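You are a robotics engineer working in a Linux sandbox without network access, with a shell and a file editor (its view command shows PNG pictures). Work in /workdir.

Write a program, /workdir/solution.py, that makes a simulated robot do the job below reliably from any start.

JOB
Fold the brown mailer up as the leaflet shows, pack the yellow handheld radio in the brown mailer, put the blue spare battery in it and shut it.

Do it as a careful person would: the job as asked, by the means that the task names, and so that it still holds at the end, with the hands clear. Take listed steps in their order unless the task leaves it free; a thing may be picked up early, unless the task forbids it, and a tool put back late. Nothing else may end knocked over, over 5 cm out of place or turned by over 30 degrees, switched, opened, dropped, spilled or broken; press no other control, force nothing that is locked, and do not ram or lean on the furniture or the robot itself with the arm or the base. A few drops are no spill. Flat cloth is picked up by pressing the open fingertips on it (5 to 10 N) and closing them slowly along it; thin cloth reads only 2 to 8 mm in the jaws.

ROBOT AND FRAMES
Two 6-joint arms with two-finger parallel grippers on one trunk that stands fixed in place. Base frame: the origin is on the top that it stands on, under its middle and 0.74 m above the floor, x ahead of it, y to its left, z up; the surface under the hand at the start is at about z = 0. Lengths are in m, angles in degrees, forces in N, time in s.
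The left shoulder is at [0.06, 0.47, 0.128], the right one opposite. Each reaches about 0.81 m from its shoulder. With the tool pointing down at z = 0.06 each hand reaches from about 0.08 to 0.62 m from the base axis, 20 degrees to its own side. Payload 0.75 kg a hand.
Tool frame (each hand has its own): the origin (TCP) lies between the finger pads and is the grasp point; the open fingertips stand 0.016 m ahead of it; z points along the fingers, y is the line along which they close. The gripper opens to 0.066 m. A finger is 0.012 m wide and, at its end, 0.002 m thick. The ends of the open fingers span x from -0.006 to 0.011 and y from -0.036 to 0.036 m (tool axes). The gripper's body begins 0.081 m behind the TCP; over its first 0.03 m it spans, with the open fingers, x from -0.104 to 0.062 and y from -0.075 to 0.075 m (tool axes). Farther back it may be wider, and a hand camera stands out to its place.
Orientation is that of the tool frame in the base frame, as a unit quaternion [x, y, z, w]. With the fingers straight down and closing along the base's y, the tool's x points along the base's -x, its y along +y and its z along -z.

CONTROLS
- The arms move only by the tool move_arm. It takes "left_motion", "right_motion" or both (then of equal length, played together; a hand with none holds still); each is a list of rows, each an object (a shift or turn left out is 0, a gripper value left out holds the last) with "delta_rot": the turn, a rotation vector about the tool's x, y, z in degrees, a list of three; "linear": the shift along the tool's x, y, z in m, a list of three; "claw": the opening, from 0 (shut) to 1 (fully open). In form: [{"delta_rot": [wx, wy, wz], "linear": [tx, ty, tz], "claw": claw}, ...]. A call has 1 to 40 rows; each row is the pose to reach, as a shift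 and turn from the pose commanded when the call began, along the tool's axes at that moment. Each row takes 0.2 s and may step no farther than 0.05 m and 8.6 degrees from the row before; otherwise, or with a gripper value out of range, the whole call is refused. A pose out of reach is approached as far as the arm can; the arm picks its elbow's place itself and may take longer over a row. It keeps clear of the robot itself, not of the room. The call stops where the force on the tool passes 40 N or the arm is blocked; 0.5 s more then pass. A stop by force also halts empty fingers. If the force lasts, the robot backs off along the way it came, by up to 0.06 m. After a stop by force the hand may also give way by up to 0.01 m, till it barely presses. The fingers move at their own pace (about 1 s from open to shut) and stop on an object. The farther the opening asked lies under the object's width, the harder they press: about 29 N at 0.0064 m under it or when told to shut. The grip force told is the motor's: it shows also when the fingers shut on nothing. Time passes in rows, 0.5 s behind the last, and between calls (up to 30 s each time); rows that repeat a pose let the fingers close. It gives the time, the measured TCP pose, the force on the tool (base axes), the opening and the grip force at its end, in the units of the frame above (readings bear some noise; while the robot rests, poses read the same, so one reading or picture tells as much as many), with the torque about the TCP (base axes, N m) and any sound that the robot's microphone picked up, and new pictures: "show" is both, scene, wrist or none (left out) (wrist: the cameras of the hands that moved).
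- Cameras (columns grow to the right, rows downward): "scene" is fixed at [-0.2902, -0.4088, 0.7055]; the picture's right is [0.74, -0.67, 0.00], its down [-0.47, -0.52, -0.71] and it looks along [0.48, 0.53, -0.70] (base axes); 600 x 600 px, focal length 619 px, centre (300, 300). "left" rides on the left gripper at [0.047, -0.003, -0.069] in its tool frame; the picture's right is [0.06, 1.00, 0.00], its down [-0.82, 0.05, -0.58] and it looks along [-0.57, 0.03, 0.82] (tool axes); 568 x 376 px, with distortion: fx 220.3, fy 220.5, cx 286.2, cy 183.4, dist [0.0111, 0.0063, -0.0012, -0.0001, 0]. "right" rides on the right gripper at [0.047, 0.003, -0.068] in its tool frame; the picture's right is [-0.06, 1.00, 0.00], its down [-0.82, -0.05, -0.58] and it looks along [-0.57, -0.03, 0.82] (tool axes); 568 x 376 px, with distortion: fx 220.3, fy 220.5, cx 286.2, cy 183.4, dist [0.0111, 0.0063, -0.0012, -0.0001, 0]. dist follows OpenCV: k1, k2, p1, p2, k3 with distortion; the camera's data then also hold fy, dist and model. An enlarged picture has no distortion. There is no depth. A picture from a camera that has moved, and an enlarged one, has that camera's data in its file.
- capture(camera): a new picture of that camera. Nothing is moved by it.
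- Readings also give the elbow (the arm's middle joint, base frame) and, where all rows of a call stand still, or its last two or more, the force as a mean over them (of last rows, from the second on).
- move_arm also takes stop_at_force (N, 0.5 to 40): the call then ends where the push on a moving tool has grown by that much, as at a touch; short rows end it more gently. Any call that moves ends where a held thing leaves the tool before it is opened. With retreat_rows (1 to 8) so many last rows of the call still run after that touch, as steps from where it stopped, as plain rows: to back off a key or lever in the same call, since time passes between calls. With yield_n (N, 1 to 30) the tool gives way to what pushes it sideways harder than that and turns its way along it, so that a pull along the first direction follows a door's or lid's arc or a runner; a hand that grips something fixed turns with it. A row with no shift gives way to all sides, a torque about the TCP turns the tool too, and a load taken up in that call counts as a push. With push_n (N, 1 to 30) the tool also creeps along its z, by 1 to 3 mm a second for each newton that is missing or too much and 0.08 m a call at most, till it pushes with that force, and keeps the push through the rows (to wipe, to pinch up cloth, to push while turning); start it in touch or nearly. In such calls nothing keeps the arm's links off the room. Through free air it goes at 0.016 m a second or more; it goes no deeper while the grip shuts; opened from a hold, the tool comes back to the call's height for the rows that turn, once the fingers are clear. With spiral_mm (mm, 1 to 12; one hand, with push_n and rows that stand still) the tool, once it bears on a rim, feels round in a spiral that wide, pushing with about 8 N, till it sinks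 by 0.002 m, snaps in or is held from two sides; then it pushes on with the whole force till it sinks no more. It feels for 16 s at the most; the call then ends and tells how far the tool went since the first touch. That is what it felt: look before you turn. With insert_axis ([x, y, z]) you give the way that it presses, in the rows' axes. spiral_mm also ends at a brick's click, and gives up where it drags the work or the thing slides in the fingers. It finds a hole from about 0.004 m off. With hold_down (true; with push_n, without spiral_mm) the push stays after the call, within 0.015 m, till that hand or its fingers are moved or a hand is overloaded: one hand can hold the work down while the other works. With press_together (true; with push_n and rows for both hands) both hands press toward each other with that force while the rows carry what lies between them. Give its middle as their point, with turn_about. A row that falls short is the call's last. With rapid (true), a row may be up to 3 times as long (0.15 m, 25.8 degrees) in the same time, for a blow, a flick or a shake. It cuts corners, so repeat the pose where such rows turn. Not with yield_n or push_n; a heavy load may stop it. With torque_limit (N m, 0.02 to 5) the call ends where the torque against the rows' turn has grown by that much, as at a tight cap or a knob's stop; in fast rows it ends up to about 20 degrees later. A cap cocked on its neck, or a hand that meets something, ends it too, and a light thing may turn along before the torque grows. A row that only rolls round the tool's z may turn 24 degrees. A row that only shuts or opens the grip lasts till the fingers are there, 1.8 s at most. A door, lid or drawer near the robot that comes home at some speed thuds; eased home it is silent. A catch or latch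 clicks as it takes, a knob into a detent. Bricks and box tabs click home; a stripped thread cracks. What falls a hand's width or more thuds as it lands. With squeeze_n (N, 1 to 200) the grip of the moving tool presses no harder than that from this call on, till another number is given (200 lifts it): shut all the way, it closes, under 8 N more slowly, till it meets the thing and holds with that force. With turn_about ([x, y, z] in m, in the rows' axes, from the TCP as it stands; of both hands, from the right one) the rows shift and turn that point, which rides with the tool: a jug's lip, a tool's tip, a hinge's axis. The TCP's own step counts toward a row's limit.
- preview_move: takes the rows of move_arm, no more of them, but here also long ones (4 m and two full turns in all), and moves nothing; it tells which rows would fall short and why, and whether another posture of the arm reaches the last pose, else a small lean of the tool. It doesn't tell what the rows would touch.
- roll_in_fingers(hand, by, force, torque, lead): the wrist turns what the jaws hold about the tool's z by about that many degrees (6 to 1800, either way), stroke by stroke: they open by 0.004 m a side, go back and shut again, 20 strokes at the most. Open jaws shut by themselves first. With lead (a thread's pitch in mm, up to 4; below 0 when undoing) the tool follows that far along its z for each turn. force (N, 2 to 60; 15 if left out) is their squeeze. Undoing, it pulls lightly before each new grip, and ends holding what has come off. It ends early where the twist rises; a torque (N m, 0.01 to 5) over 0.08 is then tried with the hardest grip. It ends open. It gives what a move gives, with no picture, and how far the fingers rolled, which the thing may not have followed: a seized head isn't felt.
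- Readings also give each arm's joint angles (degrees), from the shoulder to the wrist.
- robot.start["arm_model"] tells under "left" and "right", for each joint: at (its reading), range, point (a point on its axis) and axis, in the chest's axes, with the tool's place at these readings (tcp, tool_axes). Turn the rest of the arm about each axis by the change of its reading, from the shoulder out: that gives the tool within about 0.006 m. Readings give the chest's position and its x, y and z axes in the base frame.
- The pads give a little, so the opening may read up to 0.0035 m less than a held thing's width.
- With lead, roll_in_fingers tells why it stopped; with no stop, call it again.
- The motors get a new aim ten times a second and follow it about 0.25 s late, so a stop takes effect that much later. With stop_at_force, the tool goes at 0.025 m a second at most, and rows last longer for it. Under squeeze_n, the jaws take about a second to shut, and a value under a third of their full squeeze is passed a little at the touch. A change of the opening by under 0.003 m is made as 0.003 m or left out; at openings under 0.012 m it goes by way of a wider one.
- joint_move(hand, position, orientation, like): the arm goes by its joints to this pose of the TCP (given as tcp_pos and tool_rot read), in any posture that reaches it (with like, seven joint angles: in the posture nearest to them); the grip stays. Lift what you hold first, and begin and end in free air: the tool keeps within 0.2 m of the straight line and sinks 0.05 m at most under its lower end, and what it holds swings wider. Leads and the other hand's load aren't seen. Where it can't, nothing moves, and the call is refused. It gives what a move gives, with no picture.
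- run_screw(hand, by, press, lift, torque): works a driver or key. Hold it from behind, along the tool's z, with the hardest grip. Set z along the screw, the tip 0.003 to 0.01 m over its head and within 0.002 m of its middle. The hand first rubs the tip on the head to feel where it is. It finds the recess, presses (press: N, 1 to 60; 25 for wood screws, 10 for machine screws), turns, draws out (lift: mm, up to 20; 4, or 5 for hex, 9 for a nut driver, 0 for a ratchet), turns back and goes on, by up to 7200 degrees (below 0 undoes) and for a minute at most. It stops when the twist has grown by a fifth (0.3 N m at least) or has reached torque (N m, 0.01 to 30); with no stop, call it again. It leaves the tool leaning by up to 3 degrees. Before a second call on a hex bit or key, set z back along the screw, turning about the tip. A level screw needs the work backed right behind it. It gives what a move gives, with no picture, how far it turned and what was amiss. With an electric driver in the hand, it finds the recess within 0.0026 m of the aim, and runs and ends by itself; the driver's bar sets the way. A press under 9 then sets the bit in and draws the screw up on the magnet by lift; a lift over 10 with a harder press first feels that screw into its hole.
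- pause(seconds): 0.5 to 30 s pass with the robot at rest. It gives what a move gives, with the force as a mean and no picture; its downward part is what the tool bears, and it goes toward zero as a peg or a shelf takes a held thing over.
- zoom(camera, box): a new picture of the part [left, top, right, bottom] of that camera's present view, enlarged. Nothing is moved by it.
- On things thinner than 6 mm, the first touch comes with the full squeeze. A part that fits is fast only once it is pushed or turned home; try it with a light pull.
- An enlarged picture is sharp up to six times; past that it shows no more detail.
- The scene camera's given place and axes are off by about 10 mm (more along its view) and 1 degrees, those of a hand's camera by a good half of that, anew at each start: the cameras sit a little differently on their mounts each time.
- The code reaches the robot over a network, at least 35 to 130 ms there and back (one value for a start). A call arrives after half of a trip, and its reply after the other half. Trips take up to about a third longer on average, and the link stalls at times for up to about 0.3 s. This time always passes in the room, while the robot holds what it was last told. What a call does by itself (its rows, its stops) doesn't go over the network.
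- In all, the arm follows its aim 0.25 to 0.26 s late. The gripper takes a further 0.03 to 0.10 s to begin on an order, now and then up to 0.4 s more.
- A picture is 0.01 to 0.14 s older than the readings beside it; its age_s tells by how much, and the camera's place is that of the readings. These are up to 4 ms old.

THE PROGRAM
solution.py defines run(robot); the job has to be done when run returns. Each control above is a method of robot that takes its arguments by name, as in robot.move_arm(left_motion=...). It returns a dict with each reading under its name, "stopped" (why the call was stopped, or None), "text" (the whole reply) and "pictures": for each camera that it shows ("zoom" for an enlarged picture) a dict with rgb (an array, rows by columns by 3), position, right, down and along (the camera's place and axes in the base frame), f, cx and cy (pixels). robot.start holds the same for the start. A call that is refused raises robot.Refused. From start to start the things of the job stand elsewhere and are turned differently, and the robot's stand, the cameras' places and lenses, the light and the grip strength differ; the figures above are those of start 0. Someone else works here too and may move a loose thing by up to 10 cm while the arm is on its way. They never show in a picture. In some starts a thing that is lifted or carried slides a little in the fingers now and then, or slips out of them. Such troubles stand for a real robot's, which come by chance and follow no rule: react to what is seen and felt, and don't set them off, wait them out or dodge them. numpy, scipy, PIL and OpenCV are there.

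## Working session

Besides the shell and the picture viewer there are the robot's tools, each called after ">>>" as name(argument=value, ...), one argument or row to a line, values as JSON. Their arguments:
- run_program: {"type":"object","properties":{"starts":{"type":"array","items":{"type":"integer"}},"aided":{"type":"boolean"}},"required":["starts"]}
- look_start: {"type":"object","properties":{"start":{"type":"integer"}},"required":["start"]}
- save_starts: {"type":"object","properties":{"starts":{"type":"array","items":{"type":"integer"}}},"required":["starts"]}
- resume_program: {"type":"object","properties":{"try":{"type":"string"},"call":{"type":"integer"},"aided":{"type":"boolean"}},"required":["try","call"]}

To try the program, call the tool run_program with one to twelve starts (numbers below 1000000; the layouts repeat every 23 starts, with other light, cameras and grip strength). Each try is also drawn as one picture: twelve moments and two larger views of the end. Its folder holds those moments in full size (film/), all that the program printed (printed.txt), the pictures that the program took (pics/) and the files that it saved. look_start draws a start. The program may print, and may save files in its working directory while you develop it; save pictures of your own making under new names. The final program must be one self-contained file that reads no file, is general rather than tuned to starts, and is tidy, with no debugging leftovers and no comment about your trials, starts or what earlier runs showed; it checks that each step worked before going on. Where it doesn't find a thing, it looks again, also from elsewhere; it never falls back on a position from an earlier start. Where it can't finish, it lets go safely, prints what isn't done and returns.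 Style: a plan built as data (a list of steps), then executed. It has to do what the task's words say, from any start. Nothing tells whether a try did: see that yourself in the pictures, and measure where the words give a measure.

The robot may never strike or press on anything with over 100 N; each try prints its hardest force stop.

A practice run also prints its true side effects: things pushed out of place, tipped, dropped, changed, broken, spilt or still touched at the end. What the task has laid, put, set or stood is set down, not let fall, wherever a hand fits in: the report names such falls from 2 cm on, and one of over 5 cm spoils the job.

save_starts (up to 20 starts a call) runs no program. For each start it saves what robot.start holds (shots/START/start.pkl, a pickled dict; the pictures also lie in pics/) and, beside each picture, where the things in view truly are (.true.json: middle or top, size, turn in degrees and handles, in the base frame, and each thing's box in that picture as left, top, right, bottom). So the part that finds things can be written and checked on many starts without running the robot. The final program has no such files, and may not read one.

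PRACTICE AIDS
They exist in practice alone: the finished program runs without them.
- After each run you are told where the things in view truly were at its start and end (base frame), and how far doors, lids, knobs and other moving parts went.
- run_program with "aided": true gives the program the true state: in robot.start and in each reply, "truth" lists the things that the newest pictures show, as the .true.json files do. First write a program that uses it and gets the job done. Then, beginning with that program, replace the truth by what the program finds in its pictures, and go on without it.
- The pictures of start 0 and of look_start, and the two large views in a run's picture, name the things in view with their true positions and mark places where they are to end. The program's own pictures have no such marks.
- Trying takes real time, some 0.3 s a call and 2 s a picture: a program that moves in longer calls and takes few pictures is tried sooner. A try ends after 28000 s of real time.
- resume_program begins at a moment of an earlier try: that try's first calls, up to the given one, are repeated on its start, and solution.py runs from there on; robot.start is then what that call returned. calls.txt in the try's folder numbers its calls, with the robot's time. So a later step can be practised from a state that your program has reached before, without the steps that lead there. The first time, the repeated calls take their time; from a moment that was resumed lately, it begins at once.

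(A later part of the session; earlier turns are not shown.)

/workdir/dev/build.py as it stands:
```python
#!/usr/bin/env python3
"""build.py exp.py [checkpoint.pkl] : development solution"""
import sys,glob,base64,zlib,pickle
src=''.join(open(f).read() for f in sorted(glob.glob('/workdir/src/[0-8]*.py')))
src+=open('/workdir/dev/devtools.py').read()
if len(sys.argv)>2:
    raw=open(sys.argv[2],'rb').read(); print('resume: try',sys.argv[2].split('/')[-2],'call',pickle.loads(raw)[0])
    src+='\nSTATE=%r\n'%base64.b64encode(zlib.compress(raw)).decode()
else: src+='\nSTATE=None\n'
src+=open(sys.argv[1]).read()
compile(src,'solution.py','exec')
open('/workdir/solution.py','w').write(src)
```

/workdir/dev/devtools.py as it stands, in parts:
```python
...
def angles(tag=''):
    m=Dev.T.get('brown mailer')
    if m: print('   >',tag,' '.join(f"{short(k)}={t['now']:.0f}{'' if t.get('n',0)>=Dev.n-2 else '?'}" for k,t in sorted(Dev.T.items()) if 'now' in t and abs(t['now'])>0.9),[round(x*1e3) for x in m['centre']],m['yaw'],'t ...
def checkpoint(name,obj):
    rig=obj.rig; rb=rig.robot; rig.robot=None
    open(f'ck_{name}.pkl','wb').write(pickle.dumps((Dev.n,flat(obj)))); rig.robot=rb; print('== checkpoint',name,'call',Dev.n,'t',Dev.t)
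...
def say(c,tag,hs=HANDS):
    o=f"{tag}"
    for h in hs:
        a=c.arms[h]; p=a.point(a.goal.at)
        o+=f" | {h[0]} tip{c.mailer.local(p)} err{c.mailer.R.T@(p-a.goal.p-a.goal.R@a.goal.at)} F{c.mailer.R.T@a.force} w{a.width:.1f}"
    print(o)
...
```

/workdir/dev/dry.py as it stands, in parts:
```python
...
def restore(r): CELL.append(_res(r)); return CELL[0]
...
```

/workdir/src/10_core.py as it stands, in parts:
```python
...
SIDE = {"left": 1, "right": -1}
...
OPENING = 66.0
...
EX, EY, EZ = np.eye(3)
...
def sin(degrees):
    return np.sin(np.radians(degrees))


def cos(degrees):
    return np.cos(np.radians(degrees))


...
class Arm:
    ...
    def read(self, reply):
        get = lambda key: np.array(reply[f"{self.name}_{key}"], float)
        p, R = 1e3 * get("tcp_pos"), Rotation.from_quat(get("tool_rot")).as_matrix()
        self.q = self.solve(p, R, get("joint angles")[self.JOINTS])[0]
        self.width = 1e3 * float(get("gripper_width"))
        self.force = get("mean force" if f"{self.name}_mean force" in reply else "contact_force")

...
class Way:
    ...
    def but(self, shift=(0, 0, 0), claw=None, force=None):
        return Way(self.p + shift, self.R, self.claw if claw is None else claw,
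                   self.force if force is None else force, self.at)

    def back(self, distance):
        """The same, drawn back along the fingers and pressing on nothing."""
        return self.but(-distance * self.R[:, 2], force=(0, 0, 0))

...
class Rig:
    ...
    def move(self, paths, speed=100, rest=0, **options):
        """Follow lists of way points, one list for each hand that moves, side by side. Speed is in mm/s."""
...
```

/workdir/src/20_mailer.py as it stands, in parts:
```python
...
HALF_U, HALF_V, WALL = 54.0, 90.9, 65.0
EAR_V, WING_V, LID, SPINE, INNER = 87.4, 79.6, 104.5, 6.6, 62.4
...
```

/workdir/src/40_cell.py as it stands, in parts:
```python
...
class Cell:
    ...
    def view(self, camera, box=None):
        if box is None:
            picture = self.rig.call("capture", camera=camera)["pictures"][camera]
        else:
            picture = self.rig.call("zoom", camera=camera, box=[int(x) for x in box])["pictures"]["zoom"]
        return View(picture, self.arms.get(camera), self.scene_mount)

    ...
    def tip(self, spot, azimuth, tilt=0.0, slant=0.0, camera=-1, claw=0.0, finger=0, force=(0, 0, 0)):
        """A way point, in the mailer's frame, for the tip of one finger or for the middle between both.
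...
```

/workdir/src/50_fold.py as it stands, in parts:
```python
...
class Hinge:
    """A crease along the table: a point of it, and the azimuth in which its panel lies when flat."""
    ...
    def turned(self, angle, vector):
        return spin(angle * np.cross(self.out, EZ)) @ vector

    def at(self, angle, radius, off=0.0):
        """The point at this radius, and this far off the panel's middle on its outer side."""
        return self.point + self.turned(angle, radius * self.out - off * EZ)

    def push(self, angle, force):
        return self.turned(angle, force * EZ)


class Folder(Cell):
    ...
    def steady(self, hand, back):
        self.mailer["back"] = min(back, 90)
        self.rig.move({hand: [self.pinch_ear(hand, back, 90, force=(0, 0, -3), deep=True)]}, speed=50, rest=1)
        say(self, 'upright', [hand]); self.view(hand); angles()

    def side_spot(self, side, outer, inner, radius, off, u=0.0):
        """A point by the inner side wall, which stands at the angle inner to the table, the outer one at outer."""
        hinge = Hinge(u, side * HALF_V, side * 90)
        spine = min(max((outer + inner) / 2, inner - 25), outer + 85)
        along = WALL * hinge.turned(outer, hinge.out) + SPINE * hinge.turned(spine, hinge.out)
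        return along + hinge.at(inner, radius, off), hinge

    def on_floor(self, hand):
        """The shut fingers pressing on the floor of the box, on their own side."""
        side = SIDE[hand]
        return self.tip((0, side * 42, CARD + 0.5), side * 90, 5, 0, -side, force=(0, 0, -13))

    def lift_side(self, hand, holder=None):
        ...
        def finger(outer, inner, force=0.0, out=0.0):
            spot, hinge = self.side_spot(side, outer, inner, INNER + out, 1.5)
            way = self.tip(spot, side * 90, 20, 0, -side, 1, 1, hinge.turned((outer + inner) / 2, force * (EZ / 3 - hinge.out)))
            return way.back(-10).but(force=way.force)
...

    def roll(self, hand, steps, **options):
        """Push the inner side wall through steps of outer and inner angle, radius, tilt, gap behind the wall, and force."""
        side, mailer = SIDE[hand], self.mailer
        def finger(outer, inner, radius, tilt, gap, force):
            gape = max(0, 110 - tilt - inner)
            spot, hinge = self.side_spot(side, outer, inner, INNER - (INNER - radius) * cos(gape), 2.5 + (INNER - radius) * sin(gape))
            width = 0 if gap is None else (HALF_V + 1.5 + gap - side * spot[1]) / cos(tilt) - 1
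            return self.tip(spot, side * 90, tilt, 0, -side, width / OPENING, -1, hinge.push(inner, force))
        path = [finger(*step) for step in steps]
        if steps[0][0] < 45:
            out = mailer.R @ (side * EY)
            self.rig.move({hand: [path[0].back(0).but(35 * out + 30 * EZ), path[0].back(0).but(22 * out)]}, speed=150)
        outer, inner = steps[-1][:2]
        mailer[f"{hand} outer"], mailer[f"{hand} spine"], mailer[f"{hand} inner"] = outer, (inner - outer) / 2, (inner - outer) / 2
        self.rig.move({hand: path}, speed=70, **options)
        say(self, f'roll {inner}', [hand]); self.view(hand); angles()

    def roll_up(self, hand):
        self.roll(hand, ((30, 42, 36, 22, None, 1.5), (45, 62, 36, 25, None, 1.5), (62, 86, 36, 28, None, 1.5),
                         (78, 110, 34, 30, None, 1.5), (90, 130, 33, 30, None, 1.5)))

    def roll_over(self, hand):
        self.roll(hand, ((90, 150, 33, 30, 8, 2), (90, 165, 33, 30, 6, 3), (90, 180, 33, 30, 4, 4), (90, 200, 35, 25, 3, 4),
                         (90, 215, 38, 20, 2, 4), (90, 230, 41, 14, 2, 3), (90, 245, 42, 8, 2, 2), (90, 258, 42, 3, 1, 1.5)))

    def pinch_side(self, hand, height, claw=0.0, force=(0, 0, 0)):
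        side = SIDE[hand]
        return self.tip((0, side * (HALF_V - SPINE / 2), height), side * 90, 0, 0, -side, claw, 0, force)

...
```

```bash
cd /workdir && cut -c1-200 runs/040_start14/log.txt
```

```text
roll 130 | r tip[  0.1 -74.8  91. ] err[ 0.1 -0.7 -0.1] F[-1.  -6.6  1.6] w0.0
   >  back=81 front=82 Lbe=90 Lfe=87 lid=-50 Rbe=97 Rfe=98 Rinner=27 Router=91 Rtop=9 [224, 142, 2] -101.0 tilt 0
upright | l tip[24.1 88.7 25. ] err[0.5 1.3 0.1] F[ 4.7 -1.6  2.4] w2.0
   >  back=92 front=82? Lbe=91 Lfe=87 lid=-50? Rbe=93 Rfe=98 Rinner=28 Router=90 Rtop=10 [225, 143, 2] -101.0 tilt 0
== checkpoint up call 159 t 281.2
roll 150 | r tip[ -0.1 -67.9  83.7] err[-0.1  3.   2.3] F[-0.1 -4.2  5.3] w0.0
   >  back=92 front=82? Lbe=91 Lfe=87 lid=-50? Rbe=90 Rfe=98 Rinner=41 Router=90 Rtop=21 [225, 143, 2] -101.0 tilt 0
roll 170 | r tip[ -0.3 -70.1  68. ] err[-0.3 -0.5 -6.7] F[ 0.1 -4.9  7.6] w0.0
   >  back=92 front=82? Lbe=91 Lfe=87 lid=-50? Rbe=89 Rfe=99 Rinner=54 Router=84 Rtop=59 [225, 143, 2] -101.0 tilt 0
roll 190 | r tip[ -0.4 -67.6  66.4] err[-0.4  1.1 -2.2] F[-0.4 -3.4 16.3] w0.0
   >  back=92 front=82? Lbe=90 Lfe=87 lid=-50? Rbe=89 Rfe=104 Rinner=59 Router=86 Rtop=56 [225, 143, 2] -101.0 tilt 0
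== checkpoint top call 165 t 286.2
roll 210 | r tip[ -2.8 -48.9  78.4] err[-2.8 11.1 21.5] F[-0.3 -0.5 16.2] w33.5
   >  back=92 front=82? Lbe=88 Lfe=87 lid=-50? Rbe=89 Rfe=88 Rinner=95 Router=85 Rtop=38 [220, 136, 2] -101.0 tilt 0
roll 235 | r tip[ -2.4 -48.   68.3] err[-2.4 14.2 28.4] F[-0.8  1.9 16.4] w33.1
   >  back=91 front=84 Lbe=88 Lfe=87 lid=-50? Rbe=89 Rfe=89 Rinner=87 Router=87 Rtop=55 [220, 135, 2] -101.0 tilt 0
roll 258 | r tip[ -2.7 -58.6  54.8] err[-2.7 14.1 30.2] F[-1.8  0.6 18.3] w17.9
   >  back=91 front=84 Lbe=88 Lfe=87 lid=-50? Rbe=89 Rfe=90 Rinner=56 Router=89 Rtop=93 [220, 135, 2] -101.0 tilt 0
shut | l tip[19.4 83.  25.3] err[-4.2 -4.4  0.3] F[ 1.1 -4.   0.8] w2.0 | r tip[ -2.4 -77.4  50.6] err[-2.4 10.2 30.6] F[-1.7 -9.9 23.9] w0.0
   >  back=91 front=84 Lbe=88 Lfe=87 lid=-50? Rbe=93 Rfe=93 Rinner=54 Router=90 Rtop=97 [220, 136, 2] -101.0 tilt 0
   !! 174 ['stopped in row 3 (right hand): the force on the tool passed its limit at 54 N (the readings are from after the stop); the commanded pose is now the measured one']
```

```bash
cd /workdir && cat > dev/e22.py <<'E'
def run(robot):
    c=restore(robot); h='right'; side=-1; rig=c.rig
    c.roll(h,((92,135,22,30,10,2),(92,150,20,30,6,4),),rest=1)
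    c.roll(h,((92,165,16,30,2,7),(92,178,16,30,0,8)),rest=1)
    c.roll(h,((91,192,24,26,1,6),(91,205,30,22,1,5),),rest=1)
    c.roll(h,((91,220,35,18,2,5),(90,235,39,12,2,4),),rest=1)
    c.roll(h,((90,248,43,7,2,4),(90,258,47,3,2,3)),rest=1)
    rig.move({h:[c.pinch_side(h,17,0,(0,0,-4))]},rest=3,squeeze_n=10); say(c,'shut'); c.view(h); angles()
    rig.move({h:[c.pinch_side(h,10,0,(0,side*3,-15))]},speed=30,rest=2); say(c,'stroked'); c.view(h); angles()
E
python3 dev/build.py dev/e22.py runs/040_start14/ck_up.pkl; python3 dev/dry.py | tail -3
```

```text
resume: try 040_start14 call 159
  8s run 6 {l.finger/Lbe: -1, r.finger/Router: -1, r.finger/Rinner: -1, r.finger/Rspine: -1, r.finger/Rfe: 1, r.finger/Rbe: -1}
  10s run 4 {l.finger/Lbe: -1, r.finger/Rfe: 0, r.finger/Router: 2, r.finger/Rbe: -1, r.finger/Rinner: -1, r.finger/Rspine: -1}
time 10
```

>>> resume_program(
  try="040_start14",
  call=159,
  aided=true,
)

```text
start 14: the program ran to its end; ended at 295 s after 15 calls; force stops 0; side effects: parcel is still touched; parcel left back ear is still touched; parcel right side is still touched; parcel right inner is still touched; picture: runs/041_start14/film.png
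truly, at the start (base frame, m): brown mailer middle [0.156, 0.147, 0.002], turned -92.0 degrees; yellow handheld radio middle [0.136, -0.223, 0.021], turned -86.0 degrees; brown mailer inside top [0.16, 0.147, 0.003], turned -92.0 degrees; blue spare battery middle [0.035, -0.221, 0.019], turned -93.0 degrees; brown mailer lid middle [0.327, 0.141, 0.002], turned to -0.0 degrees (shut 90.0, open 0.0); brown mailer back wall middle [0.242, 0.144, 0.002], turned to -0.0 degrees (shut 90.0, open 0.0); brown mailer left lid wing middle [0.331, 0.244, 0.002], turned to 0.0 degrees (shut 90.0, open 0.0); brown mailer left back ear middle [0.245, 0.255, 0.002], turned to 0.0 degrees (shut 90.0, open 0.0); brown mailer tuck flap middle [0.408, 0.138, 0.002], turned to -0.0 degrees (shut 90.0, open 0.0); brown mailer right lid wing middle [0.323, 0.037, 0.002], turned to 0.0 degrees (shut 90.0, open 0.0); brown mailer right back ear middle [0.237, 0.033, 0.002], turned to 0.0 degrees (shut 90.0, open 0.0); brown mailer left outer wall middle [0.161, 0.271, 0.002], turned to -0.0 degrees (shut 90.0, open 0.0); brown mailer left wall top middle [0.162, 0.307, 0.002], turned to 0.0 degrees (shut 90.0, open 0.0); brown mailer right inner wall middle [0.148, -0.047, 0.002], turned to 0.0 degrees (shut 90.0, open 0.0); mailer leaflet middle [0.565, -0.026, 0.133], turned -82.0 degrees; brown mailer right outer wall middle [0.151, 0.024, 0.002], turned to -0.0 degrees (shut 90.0, open 0.0)
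truly, at the end (base frame, m): brown mailer middle [0.223, 0.14, 0.002], turned -101.0 degrees; yellow handheld radio middle [0.136, -0.223, 0.021], turned -86.0 degrees; brown mailer inside top [0.227, 0.14, 0.003], turned -101.0 degrees; blue spare battery middle [0.035, -0.221, 0.019], turned -93.0 degrees; brown mailer left back ear middle [0.269, 0.22, 0.032], turned to 89.9 degrees (shut 90.0, open 0.0); brown mailer right outer wall middle [0.205, 0.052, 0.034], turned to 90.4 degrees (shut 90.0, open 0.0); brown mailer right inner wall middle [0.206, 0.058, 0.038], turned to 119.5 degrees (shut 90.0, open 0.0); brown mailer right back ear middle [0.234, 0.049, 0.032], turned to 89.9 degrees (shut 90.0, open 0.0); brown mailer right front ear middle [0.171, 0.062, 0.036], turned to 90.0 degrees (shut 90.0, open 0.0); brown mailer right wall top middle [0.205, 0.055, 0.068], turned to 60.1 degrees (shut 90.0, open 0.0); brown mailer left front ear middle [0.206, 0.234, 0.036], turned to 86.9 degrees (shut 90.0, open 0.0); brown mailer left outer wall middle [0.247, 0.261, 0.002], turned to 0.1 degrees (shut 90.0, open 0.0); brown mailer left wall top middle [0.254, 0.297, 0.002], turned to -0.0 degrees (shut 90.0, open 0.0); brown mailer back wall middle [0.275, 0.13, 0.034], turned to 91.3 degrees (shut 90.0, open 0.0); brown mailer left lid wing middle [0.334, 0.223, 0.101], turned to 0.1 degrees (shut 90.0, open 0.0); brown mailer front wall middle [0.165, 0.152, 0.033], turned to 81.8 degrees (shut 90.0, open 0.0)
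truly, parts that move: brown mailer lid turns from 90 (shut) to 0 (open) degrees: -0 at the start, -50.4 to -0 on the way, -50.4 at the end; brown mailer back wall turns from 90 (shut) to 0 (open) degrees: -0 at the start, -0 to 91.7 on the way, 91.3 at the end; brown mailer left lid wing turns from 90 (shut) to 0 (open) degrees: 0 at the start, 0 to 0.1 on the way, 0.1 at the end; brown mailer left back ear turns from 90 (shut) to 0 (open) degrees: 0 at the start, 0 to 91.5 on the way, 89.9 at the end; brown mailer tuck flap turns from 90 (shut) to 0 (open) degrees: -0 at the start, -0 to -0 on the way, -0 at the end; brown mailer right lid wing turns from 90 (shut) to 0 (open) degrees: 0 at the start, 0 to 0.1 on the way, 0.1 at the end; brown mailer right back ear turns from 90 (shut) to 0 (open) degrees: 0 at the start, 0 to 97 on the way, 89.9 at the end; brown mailer left outer wall turns from 90 (shut) to 0 (open) degrees: -0 at the start, -0 to 0.2 on the way, 0.1 at the end
```

```bash
cd /workdir && cut -c1-200 runs/041_start14/log.txt
```

```text
roll 150 | r tip[ -1.4 -65.1  86.6] err[-1.4  3.7  2.6] F[-0.4 -3.5  4.4] w34.3
   >  back=92 front=82 Lbe=92 Lfe=87 Rbe=92 Rfe=98 Rinner=40 Router=90 Rtop=18 [224, 144, 2] -102.0 tilt 0
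roll 178 | r tip[ -1.4 -67.2  65.7] err[-1.4 -0.4 -6.9] F[-0.9 -3.9  5.2] w28.9
   >  back=92 front=82 Lbe=92 Lfe=87 Rbe=92? Rfe=98? Rinner=97 Router=87 Rtop=22 [224, 144, 2] -102.0 tilt 0
roll 205 | r tip[  0.9 -56.7  49.6] err[ 0.9 -1.8 -6.9] F[-0.8 -4.6  2.4] w41.0
   >  back=92 front=82 Lbe=91 Lfe=87 Rbe=92? Rfe=98? Rinner=116 Router=90 Rtop=18 [224, 144, 2] -102.0 tilt 0
roll 235 | r tip[  1.5 -60.3  34.6] err[ 1.5 -0.4 -2. ] F[-0.6 -5.9  1.7] w34.3
   >  back=92 front=82 Lbe=91 Lfe=87 Rbe=92? Rfe=98? Rinner=133 Router=90 Rtop=19 [224, 144, 2] -102.0 tilt 0
   !! 168 ['stopped in row 3 (right hand): the held thing left the tool; the commanded pose is now the measured one']
roll 258 | r tip[  1.5 -68.6  24.3] err[1.5 3.5 2.7] F[ 1.  -0.5  2.6] w21.5
   >  back=91 front=82 Lbe=90 Lfe=87 Rbe=92? Rfe=98? Rinner=125 Router=90 Rtop=38 [223, 141, 2] -102.0 tilt 0
shut | l tip[22.4 86.8 25.1] err[-1.2 -0.6  0.2] F[0.1 0.2 0.5] w2.0 | r tip[  1.1 -85.2  20. ] err[1.1 2.4 3. ] F[-0.2 -5.5  7. ] w10.1
   >  back=91 front=82 Lbe=90 Lfe=87 Rbe=92? Rfe=98? Rinner=122 Router=90 Rtop=55 [223, 141, 2] -102.0 tilt 0
stroked | l tip[22.2 86.5 25.2] err[-1.4 -0.9  0.2] F[ 0.  -0.8  0.2] w2.0 | r tip[  1.5 -87.1   3.7] err[ 1.5  0.5 -6.3] F[ 0.5  5.6 17.2] w9.0
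   >  back=91 front=82 Lbe=90 Lfe=87 Rbe=90 Rfe=98? Rinner=120 Router=90 Rtop=60 [223, 140, 2] -101.0 tilt 0
```

```bash
cd /workdir && python3 - <<'E'
p='src/50_fold.py'; s=open(p).read()
a=s.index('    def side_spot('); b=s.index('    def on_floor(')
s=s[:a]+'''    def side_spot(self, side, folds, radius, off):
        """A point by the inner side wall, given the folds of outer wall, spine and inner wall, and the side's crease."""
        hinge, (outer, spine, inner) = Hinge(0, side * HALF_V, side * 90), np.cumsum(folds)
        along = WALL * hinge.turned(outer, hinge.out) + SPINE * hinge.turned(spine, hinge.out)
        return along + hinge.at(inner, radius, off), hinge

    def note_side(self, hand, folds):
        for name, angle in zip(("outer", "spine", "inner"), folds):
            self.mailer[f"{hand} {name}"] = angle

'''+s[b:]
s=s.replace("spot, hinge = self.side_spot(side, outer, inner, INNER + out, 1.5)","spot, hinge = self.side_spot(side, (outer, (inner - outer) / 2, (inner - outer) / 2), INNER + out, 1.5)")
a=s.index('    def roll(self'); b=s.index('    def pinch_side(')
s=s[:a]+'''    def roll(self, hand, steps, **options):
        """Push the inner side wall through steps of the three folds, radius, tilt, gap behind the wall, and force."""
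        side, mailer = SIDE[hand], self.mailer
        def finger(folds, radius, tilt, gap, force):
            gape = max(0, 110 - tilt - sum(folds))
            spot, hinge = self.side_spot(side, folds, INNER - (INNER - radius) * cos(gape), 2.5 + (INNER - radius) * sin(gape))
            width = 0 if gap is None else (HALF_V + 1.5 + gap - side * spot[1]) / cos(tilt) - 1
            return self.tip(spot, side * 90, tilt, 0, -side, width / OPENING, -1, hinge.push(sum(folds), force))
        path = [finger(*step) for step in steps]
        if steps[0][0][0] < 45:
            out = mailer.R @ (side * EY)
            self.rig.move({hand: [path[0].back(0).but(35 * out + 30 * EZ), path[0].back(0).but(22 * out)]}, speed=150)
        self.note_side(hand, steps[-1][0])
        self.rig.move({hand: path}, speed=70, **options)
        say(self, f'roll {steps[-1][0]}', [hand]); self.view(hand); angles()

    def roll_up(self, hand):
        self.roll(hand, (((30, 2, 10), 36, 22, None, 1.5), ((45, 4, 13), 34, 25, None, 1.5), ((62, 7, 18), 27, 28, None, 1.5),
                         ((78, 10, 23), 19, 30, None, 2), ((91, 12, 28), 13, 30, None, 2)))

    def roll_over(self, hand):
        self.roll(hand, (((91, 25, 34), 13, 30, 9, 8),), rest=1)
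        self.roll(hand, (((91, 45, 36), 15, 30, 6, 9),), rest=1)
        self.roll(hand, (((91, 62, 37), 19, 28, 4, 8),), rest=1)
        self.roll(hand, (((91, 74, 42), 26, 24, 3, 6), ((91, 80, 54), 33, 18, 3, 5)), rest=1)
        self.roll(hand, (((90, 82, 68), 40, 11, 2, 4), ((90, 82, 79), 44, 6, 2, 4), ((90, 82, 87), 47, 3, 2, 3)), rest=1)

'''+s[b:]
open(p,'w').write(s)
E
cat > dev/e22.py <<'E'
def run(robot):
    c=restore(robot); h='right'; side=-1; rig=c.rig
    c.roll_up(h); c.steady('left',91); checkpoint('up',c); c.roll_over(h)
    rig.move({h:[c.pinch_side(h,17,0,(0,0,-4))]},rest=3,squeeze_n=10); say(c,'shut'); c.view(h); angles()
    rig.move({h:[c.pinch_side(h,12,0,(0,side*3,-12))]},speed=30,rest=2); say(c,'stroked'); c.view(h); angles(); checkpoint('lock',c)
E
python3 dev/build.py dev/e22.py runs/039_start14/ck_lift.pkl; python3 dev/dry.py | tail -12
```

```text
resume: try 039_start14 call 154
  2s roll roll_up 9 {l.finger/Lbe: -1}
  6s roll roll_up 13 {l.finger/Lbe: -1}
  7s steady run 3 {l.finger/Lbe: -1}
  8s roll roll_over 4 {l.finger/Lbe: -1}
  9s roll roll_over 2 {l.finger/Lbe: -1}
  10s roll roll_over 2 {l.finger/Lbe: -1}
  11s roll roll_over 3 {l.finger/Lbe: -1}
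  13s roll roll_over 5 {l.finger/Lbe: -1, r.finger/Rinner: -1}
  15s run 5 {l.finger/Lbe: -1, r.finger/Router: -1, r.finger/Rinner: 0, r.finger/Rspine: 0, r.finger/Rfe: 1, r.finger/Rbe: -1}
  16s run 4 {l.finger/Lbe: -1, r.finger/Rfe: 1, r.finger/Router: 2, r.finger/Rbe: -1, r.finger/Rinner: 0, r.finger/Rspine: 0}
time 16
```

>>> resume_program(
  try="039_start14",
  call=154,
  aided=true,
)

```text
start 14: the program ran to its end; ended at 293 s after 19 calls; force stops 0; side effects: parcel is still touched; parcel left back ear is still touched; parcel right side is still touched; parcel right inner is still touched; picture: runs/042_start14/film.png
truly, at the start (base frame, m): brown mailer middle [0.156, 0.147, 0.002], turned -92.0 degrees; yellow handheld radio middle [0.136, -0.223, 0.021], turned -86.0 degrees; brown mailer inside top [0.16, 0.147, 0.003], turned -92.0 degrees; blue spare battery middle [0.035, -0.221, 0.019], turned -93.0 degrees; brown mailer lid middle [0.327, 0.141, 0.002], turned to -0.0 degrees (shut 90.0, open 0.0); brown mailer back wall middle [0.242, 0.144, 0.002], turned to -0.0 degrees (shut 90.0, open 0.0); brown mailer left lid wing middle [0.331, 0.244, 0.002], turned to 0.0 degrees (shut 90.0, open 0.0); brown mailer left back ear middle [0.245, 0.255, 0.002], turned to 0.0 degrees (shut 90.0, open 0.0); brown mailer tuck flap middle [0.408, 0.138, 0.002], turned to -0.0 degrees (shut 90.0, open 0.0); brown mailer right lid wing middle [0.323, 0.037, 0.002], turned to 0.0 degrees (shut 90.0, open 0.0); brown mailer right back ear middle [0.237, 0.033, 0.002], turned to 0.0 degrees (shut 90.0, open 0.0); brown mailer left outer wall middle [0.161, 0.271, 0.002], turned to -0.0 degrees (shut 90.0, open 0.0); brown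 mailer left wall top middle [0.162, 0.307, 0.002], turned to 0.0 degrees (shut 90.0, open 0.0); brown mailer right inner wall middle [0.148, -0.047, 0.002], turned to 0.0 degrees (shut 90.0, open 0.0); mailer leaflet middle [0.565, -0.026, 0.133], turned -82.0 degrees; brown mailer right outer wall middle [0.151, 0.024, 0.002], turned to -0.0 degrees (shut 90.0, open 0.0)
truly, at the end (base frame, m): brown mailer middle [0.22, 0.137, 0.002], turned -101.0 degrees; yellow handheld radio middle [0.136, -0.223, 0.021], turned -86.0 degrees; brown mailer inside top [0.224, 0.137, 0.003], turned -101.0 degrees; blue spare battery middle [0.035, -0.221, 0.019], turned -93.0 degrees; brown mailer left back ear middle [0.266, 0.218, 0.032], turned to 88.3 degrees (shut 90.0, open 0.0); brown mailer right outer wall middle [0.203, 0.048, 0.034], turned to 89.6 degrees (shut 90.0, open 0.0); brown mailer right inner wall middle [0.205, 0.057, 0.037], turned to 103.7 degrees (shut 90.0, open 0.0); brown mailer right back ear middle [0.233, 0.046, 0.032], turned to 89.5 degrees (shut 90.0, open 0.0); brown mailer right front ear middle [0.17, 0.058, 0.036], turned to 89.5 degrees (shut 90.0, open 0.0); brown mailer right wall top middle [0.204, 0.051, 0.068], turned to 70.9 degrees (shut 90.0, open 0.0); brown mailer left front ear middle [0.203, 0.231, 0.036], turned to 86.8 degrees (shut 90.0, open 0.0); brown mailer left outer wall middle [0.243, 0.259, 0.002], turned to 0.3 degrees (shut 90.0, open 0.0); brown mailer left wall top middle [0.25, 0.294, 0.002], turned to -0.0 degrees (shut 90.0, open 0.0); brown mailer back wall middle [0.273, 0.127, 0.034], turned to 91.1 degrees (shut 90.0, open 0.0); brown mailer left lid wing middle [0.331, 0.222, 0.101], turned to 0.1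 degrees (shut 90.0, open 0.0); brown mailer front wall middle [0.163, 0.148, 0.033], turned to 81.7 degrees (shut 90.0, open 0.0)
truly, parts that move: brown mailer lid turns from 90 (shut) to 0 (open) degrees: -0 at the start, -50.4 to -0 on the way, -50.4 at the end; brown mailer back wall turns from 90 (shut) to 0 (open) degrees: -0 at the start, -0 to 91.8 on the way, 91.1 at the end; brown mailer left lid wing turns from 90 (shut) to 0 (open) degrees: 0 at the start, 0 to 0.1 on the way, 0.1 at the end; brown mailer left back ear turns from 90 (shut) to 0 (open) degrees: 0 at the start, 0 to 93.2 on the way, 88.3 at the end; brown mailer tuck flap turns from 90 (shut) to 0 (open) degrees: -0 at the start, -0 to -0 on the way, -0 at the end; brown mailer right lid wing turns from 90 (shut) to 0 (open) degrees: 0 at the start, 0 to 0.1 on the way, 0.1 at the end; brown mailer right back ear turns from 90 (shut) to 0 (open) degrees: 0 at the start, 0 to 98.6 on the way, 89.5 at the end; brown mailer left outer wall turns from 90 (shut) to 0 (open) degrees: -0 at the start, -0 to 0.5 on the way, 0.3 at the end
```

```bash
cd /workdir && cut -c1-200 runs/042_start14/log.txt
```

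```text
roll (91, 12, 28) | r tip[ -0.4 -82.   82.9] err[-0.4 -0.4 -1.4] F[-2.  -7.5  1.7] w0.0
   >  back=81 front=81 Lbe=91 Lfe=87 lid=-50 Rbe=99 Rfe=99 Rinner=21 Router=92 Rtop=7 [223, 143, 2] -102.0 tilt 0
upright | l tip[24.  89.1 25.1] err[0.4 1.7 0.2] F[ 3.1 -1.3  3.9] w2.0
   >  back=92 front=81 Lbe=92 Lfe=87 lid=-50? Rbe=99? Rfe=99? Rinner=21 Router=90 Rtop=7 [224, 145, 2] -103.0 tilt 0
== checkpoint up call 159 t 280.9
roll (91, 25, 34) | r tip[ -1.8 -73.4  82.1] err[-1.8  3.4  1. ] F[0.6 3.5 7. ] w28.5
   >  back=92 front=81 Lbe=93 Lfe=87 lid=-50? Rbe=99? Rfe=99? Rinner=35 Router=90 Rtop=18 [223, 146, 2] -103.0 tilt 0
roll (91, 45, 36) | r tip[ -1.8 -69.9  69.5] err[-1.8  0.6 -6.2] F[-0.1 -3.9  8.9] w32.0
   >  back=92 front=81 Lbe=93 Lfe=87 lid=-50? Rbe=99? Rfe=99? Rinner=34 Router=87 Rtop=68 [223, 146, 2] -103.0 tilt 0
roll (91, 62, 37) | r tip[ -1.2 -63.8  65.1] err[-1.2  0.9 -3.6] F[-1.6 -4.4  8. ] w35.9
   >  back=91 front=82 Lbe=93 Lfe=87 lid=-50? Rbe=99? Rfe=99? Rinner=38 Router=89 Rtop=73 [223, 146, 2] -103.0 tilt 0
roll (91, 80, 54) | r tip[  1.  -59.6  41. ] err[ 1.  -1.5 -4.9] F[ 0.3 -5.   1.7] w39.4
   >  back=91 front=82 Lbe=93 Lfe=87 lid=-50? Rbe=99? Rfe=99? Rinner=68 Router=88 Rtop=81 [223, 146, 2] -103.0 tilt 0
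roll (90, 82, 87) | r tip[  2.1 -70.3  25.6] err[2.1 2.6 3.9] F[-0.4 -5.3  1.5] w20.7
   >  back=91 front=82 Lbe=91 Lfe=87 lid=-50? Rbe=99? Rfe=99? Rinner=88 Router=89 Rtop=80 [222, 143, 2] -102.0 tilt 0
shut | l tip[21.9 87.2 25.2] err[-1.7 -0.2  0.3] F[ 2.  -1.9  1.1] w2.0 | r tip[  2.  -81.4  23.1] err[2.  6.2 6.1] F[-0.1 -2.9  6.3] w17.9
   >  back=91 front=82 Lbe=91 Lfe=87 lid=-50? Rbe=99? Rfe=99? Rinner=89 Router=89 Rtop=80 [221, 142, 2] -102.0 tilt 0
stroked | l tip[19.6 83.8 25.4] err[-4.  -3.6  0.4] F[ 0.9 -3.6  0.6] w2.0 | r tip[  1.8 -87.5   3.2] err[ 1.8  0.1 -8.8] F[ 1.   8.1 12.8] w14.8
   >  back=91 front=82 Lbe=88 Lfe=87 lid=-50? Rbe=90 Rfe=90 Rinner=104 Router=90 Rtop=71 [220, 137, 2] -101.0 tilt 0
== checkpoint lock call 173 t 292.3
```

```bash
cd /workdir && cat > dev/e22.py <<'E'
def run(robot):
    c=restore(robot); h='right'; side=-1; rig=c.rig
    c.roll_over(h); checkpoint('roll',c)
    rig.move({h:[c.pinch_side(h,17,0,(0,0,-2))]},rest=5); say(c,'shut'); c.view(h); angles(); checkpoint('shut',c)
    if not rig.clicks:
        rig.move({h:[c.pinch_side(h,17,0,(0,0,-15))]},rest=3); say(c,'down'); c.view(h); angles()
    if not rig.clicks:
        rig.move({h:[c.pinch_side(h,12,0.11,(0,side*3,-15))]},speed=30,rest=4); say(c,'stroked'); c.view(h); angles()
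    checkpoint('lock',c)
E
python3 dev/build.py dev/e22.py runs/042_start14/ck_up.pkl
```

```text
resume: try 042_start14 call 159
```

>>> resume_program(
  try="042_start14",
  call=159,
  aided=true,
)

```text
start 14: the program ran to its end; ended at 294 s after 16 calls; force stops 0; side effects: parcel is still touched; parcel left back ear is still touched; parcel right side is still touched; parcel right inner is still touched; picture: runs/043_start14/film.png
truly, at the start (base frame, m): brown mailer middle [0.156, 0.147, 0.002], turned -92.0 degrees; yellow handheld radio middle [0.136, -0.223, 0.021], turned -86.0 degrees; brown mailer inside top [0.16, 0.147, 0.003], turned -92.0 degrees; blue spare battery middle [0.035, -0.221, 0.019], turned -93.0 degrees; brown mailer lid middle [0.327, 0.141, 0.002], turned to -0.0 degrees (shut 90.0, open 0.0); brown mailer back wall middle [0.242, 0.144, 0.002], turned to -0.0 degrees (shut 90.0, open 0.0); brown mailer left lid wing middle [0.331, 0.244, 0.002], turned to 0.0 degrees (shut 90.0, open 0.0); brown mailer left back ear middle [0.245, 0.255, 0.002], turned to 0.0 degrees (shut 90.0, open 0.0); brown mailer tuck flap middle [0.408, 0.138, 0.002], turned to -0.0 degrees (shut 90.0, open 0.0); brown mailer right lid wing middle [0.323, 0.037, 0.002], turned to 0.0 degrees (shut 90.0, open 0.0); brown mailer right back ear middle [0.237, 0.033, 0.002], turned to 0.0 degrees (shut 90.0, open 0.0); brown mailer left outer wall middle [0.161, 0.271, 0.002], turned to -0.0 degrees (shut 90.0, open 0.0); brown mailer left wall top middle [0.162, 0.307, 0.002], turned to 0.0 degrees (shut 90.0, open 0.0); brown mailer right inner wall middle [0.148, -0.047, 0.002], turned to 0.0 degrees (shut 90.0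, open 0.0); mailer leaflet middle [0.565, -0.026, 0.133], turned -82.0 degrees; brown mailer right outer wall middle [0.151, 0.024, 0.002], turned to -0.0 degrees (shut 90.0, open 0.0)
truly, at the end (base frame, m): brown mailer middle [0.221, 0.14, 0.002], turned -101.0 degrees; yellow handheld radio middle [0.136, -0.223, 0.021], turned -86.0 degrees; brown mailer inside top [0.225, 0.139, 0.003], turned -101.0 degrees; blue spare battery middle [0.035, -0.221, 0.019], turned -93.0 degrees; brown mailer left back ear middle [0.267, 0.22, 0.032], turned to 89.5 degrees (shut 90.0, open 0.0); brown mailer right outer wall middle [0.203, 0.051, 0.034], turned to 90.0 degrees (shut 90.0, open 0.0); brown mailer right inner wall middle [0.205, 0.057, 0.036], turned to 104.2 degrees (shut 90.0, open 0.0); brown mailer right back ear middle [0.233, 0.048, 0.032], turned to 89.5 degrees (shut 90.0, open 0.0); brown mailer right front ear middle [0.17, 0.061, 0.035], turned to 89.5 degrees (shut 90.0, open 0.0); brown mailer right wall top middle [0.204, 0.054, 0.067], turned to 76.0 degrees (shut 90.0, open 0.0); brown mailer left front ear middle [0.205, 0.234, 0.036], turned to 86.8 degrees (shut 90.0, open 0.0); brown mailer left outer wall middle [0.245, 0.261, 0.002], turned to 0.2 degrees (shut 90.0, open 0.0); brown mailer left wall top middle [0.252, 0.296, 0.002], turned to -0.0 degrees (shut 90.0, open 0.0); brown mailer back wall middle [0.273, 0.13, 0.034], turned to 91.2 degrees (shut 90.0, open 0.0); brown mailer left lid wing middle [0.332, 0.224, 0.101], turned to 0.1 degrees (shut 90.0, open 0.0); brown mailer front wall middle [0.164, 0.151, 0.033], turned to 82.4 degrees (shut 90.0, open 0.0)
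truly, parts that move: brown mailer lid turns from 90 (shut) to 0 (open) degrees: -0 at the start, -50.4 to -0 on the way, -50.4 at the end; brown mailer back wall turns from 90 (shut) to 0 (open) degrees: -0 at the start, -0 to 91.8 on the way, 91.2 at the end; brown mailer left lid wing turns from 90 (shut) to 0 (open) degrees: 0 at the start, 0 to 0.1 on the way, 0.1 at the end; brown mailer left back ear turns from 90 (shut) to 0 (open) degrees: 0 at the start, 0 to 93.2 on the way, 89.5 at the end; brown mailer tuck flap turns from 90 (shut) to 0 (open) degrees: -0 at the start, -0 to -0 on the way, -0 at the end; brown mailer right lid wing turns from 90 (shut) to 0 (open) degrees: 0 at the start, 0 to 0.1 on the way, 0.1 at the end; brown mailer right back ear turns from 90 (shut) to 0 (open) degrees: 0 at the start, 0 to 99.8 on the way, 89.5 at the end; brown mailer left outer wall turns from 90 (shut) to 0 (open) degrees: -0 at the start, -0 to 0.5 on the way, 0.2 at the end
```

```bash
cd /workdir && cut -c1-200 runs/043_start14/log.txt | tail -14
```

```text
   >  back=91 front=82 Lbe=93 Lfe=87 Rbe=90? Rfe=98? Rinner=38 Router=88 Rtop=73 [223, 146, 2] -103.0 tilt 0
roll (91, 80, 54) | r tip[  0.6 -60.2  40.8] err[ 0.6 -2.  -5.2] F[-0.7 -5.6  1.8] w39.4
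   >  back=91 front=82 Lbe=93 Lfe=87 Rbe=90? Rfe=98? Rinner=68 Router=88 Rtop=81 [223, 146, 2] -103.0 tilt 0
roll (90, 82, 87) | r tip[  2.7 -70.8  24.8] err[2.7 2.1 3.1] F[-0.9 -4.3  2. ] w20.7
   >  back=91 front=82 Lbe=91 Lfe=87 Rbe=90? Rfe=98? Rinner=87 Router=89 Rtop=81 [222, 142, 2] -102.0 tilt 0
== checkpoint roll call 169 t 288.3
shut | l tip[21.8 87.8 25.1] err[-1.8  0.4  0.1] F[ 1.6 -1.   2.4] w2.0 | r tip[  2.5 -85.   23.6] err[2.5 2.6 6.6] F[-0.6 -8.   6.8] w8.2
   >  back=91 front=82 Lbe=91 Lfe=87 Rbe=90? Rfe=98? Rinner=111 Router=90 Rtop=70 [222, 143, 2] -102.0 tilt 0
== checkpoint shut call 171 t 290.5
down | l tip[21.6 87.9 25.1] err[-1.9  0.5  0.1] F[ 1.4 -1.   1.8] w2.0 | r tip[  2.5 -84.8  23.3] err[2.5 2.8 6.3] F[-0.4 -6.3 20.6] w8.2
   >  back=91 front=82 Lbe=91 Lfe=87 Rbe=90? Rfe=98? Rinner=110 Router=90 Rtop=70 [222, 143, 2] -102.0 tilt 0
stroked | l tip[20.4 86.2 25.1] err[-3.2 -1.2  0.2] F[ 1.  -2.3  0.8] w2.0 | r tip[  2.3 -87.5   3.3] err[ 2.3  0.1 -8.7] F[ 0.9  7.3 15.4] w9.0
   >  back=91 front=82 Lbe=90 Lfe=87 Rbe=90 Rfe=90 Rinner=104 Router=90 Rtop=76 [221, 140, 2] -101.0 tilt 0
== checkpoint lock call 175 t 294.0
```

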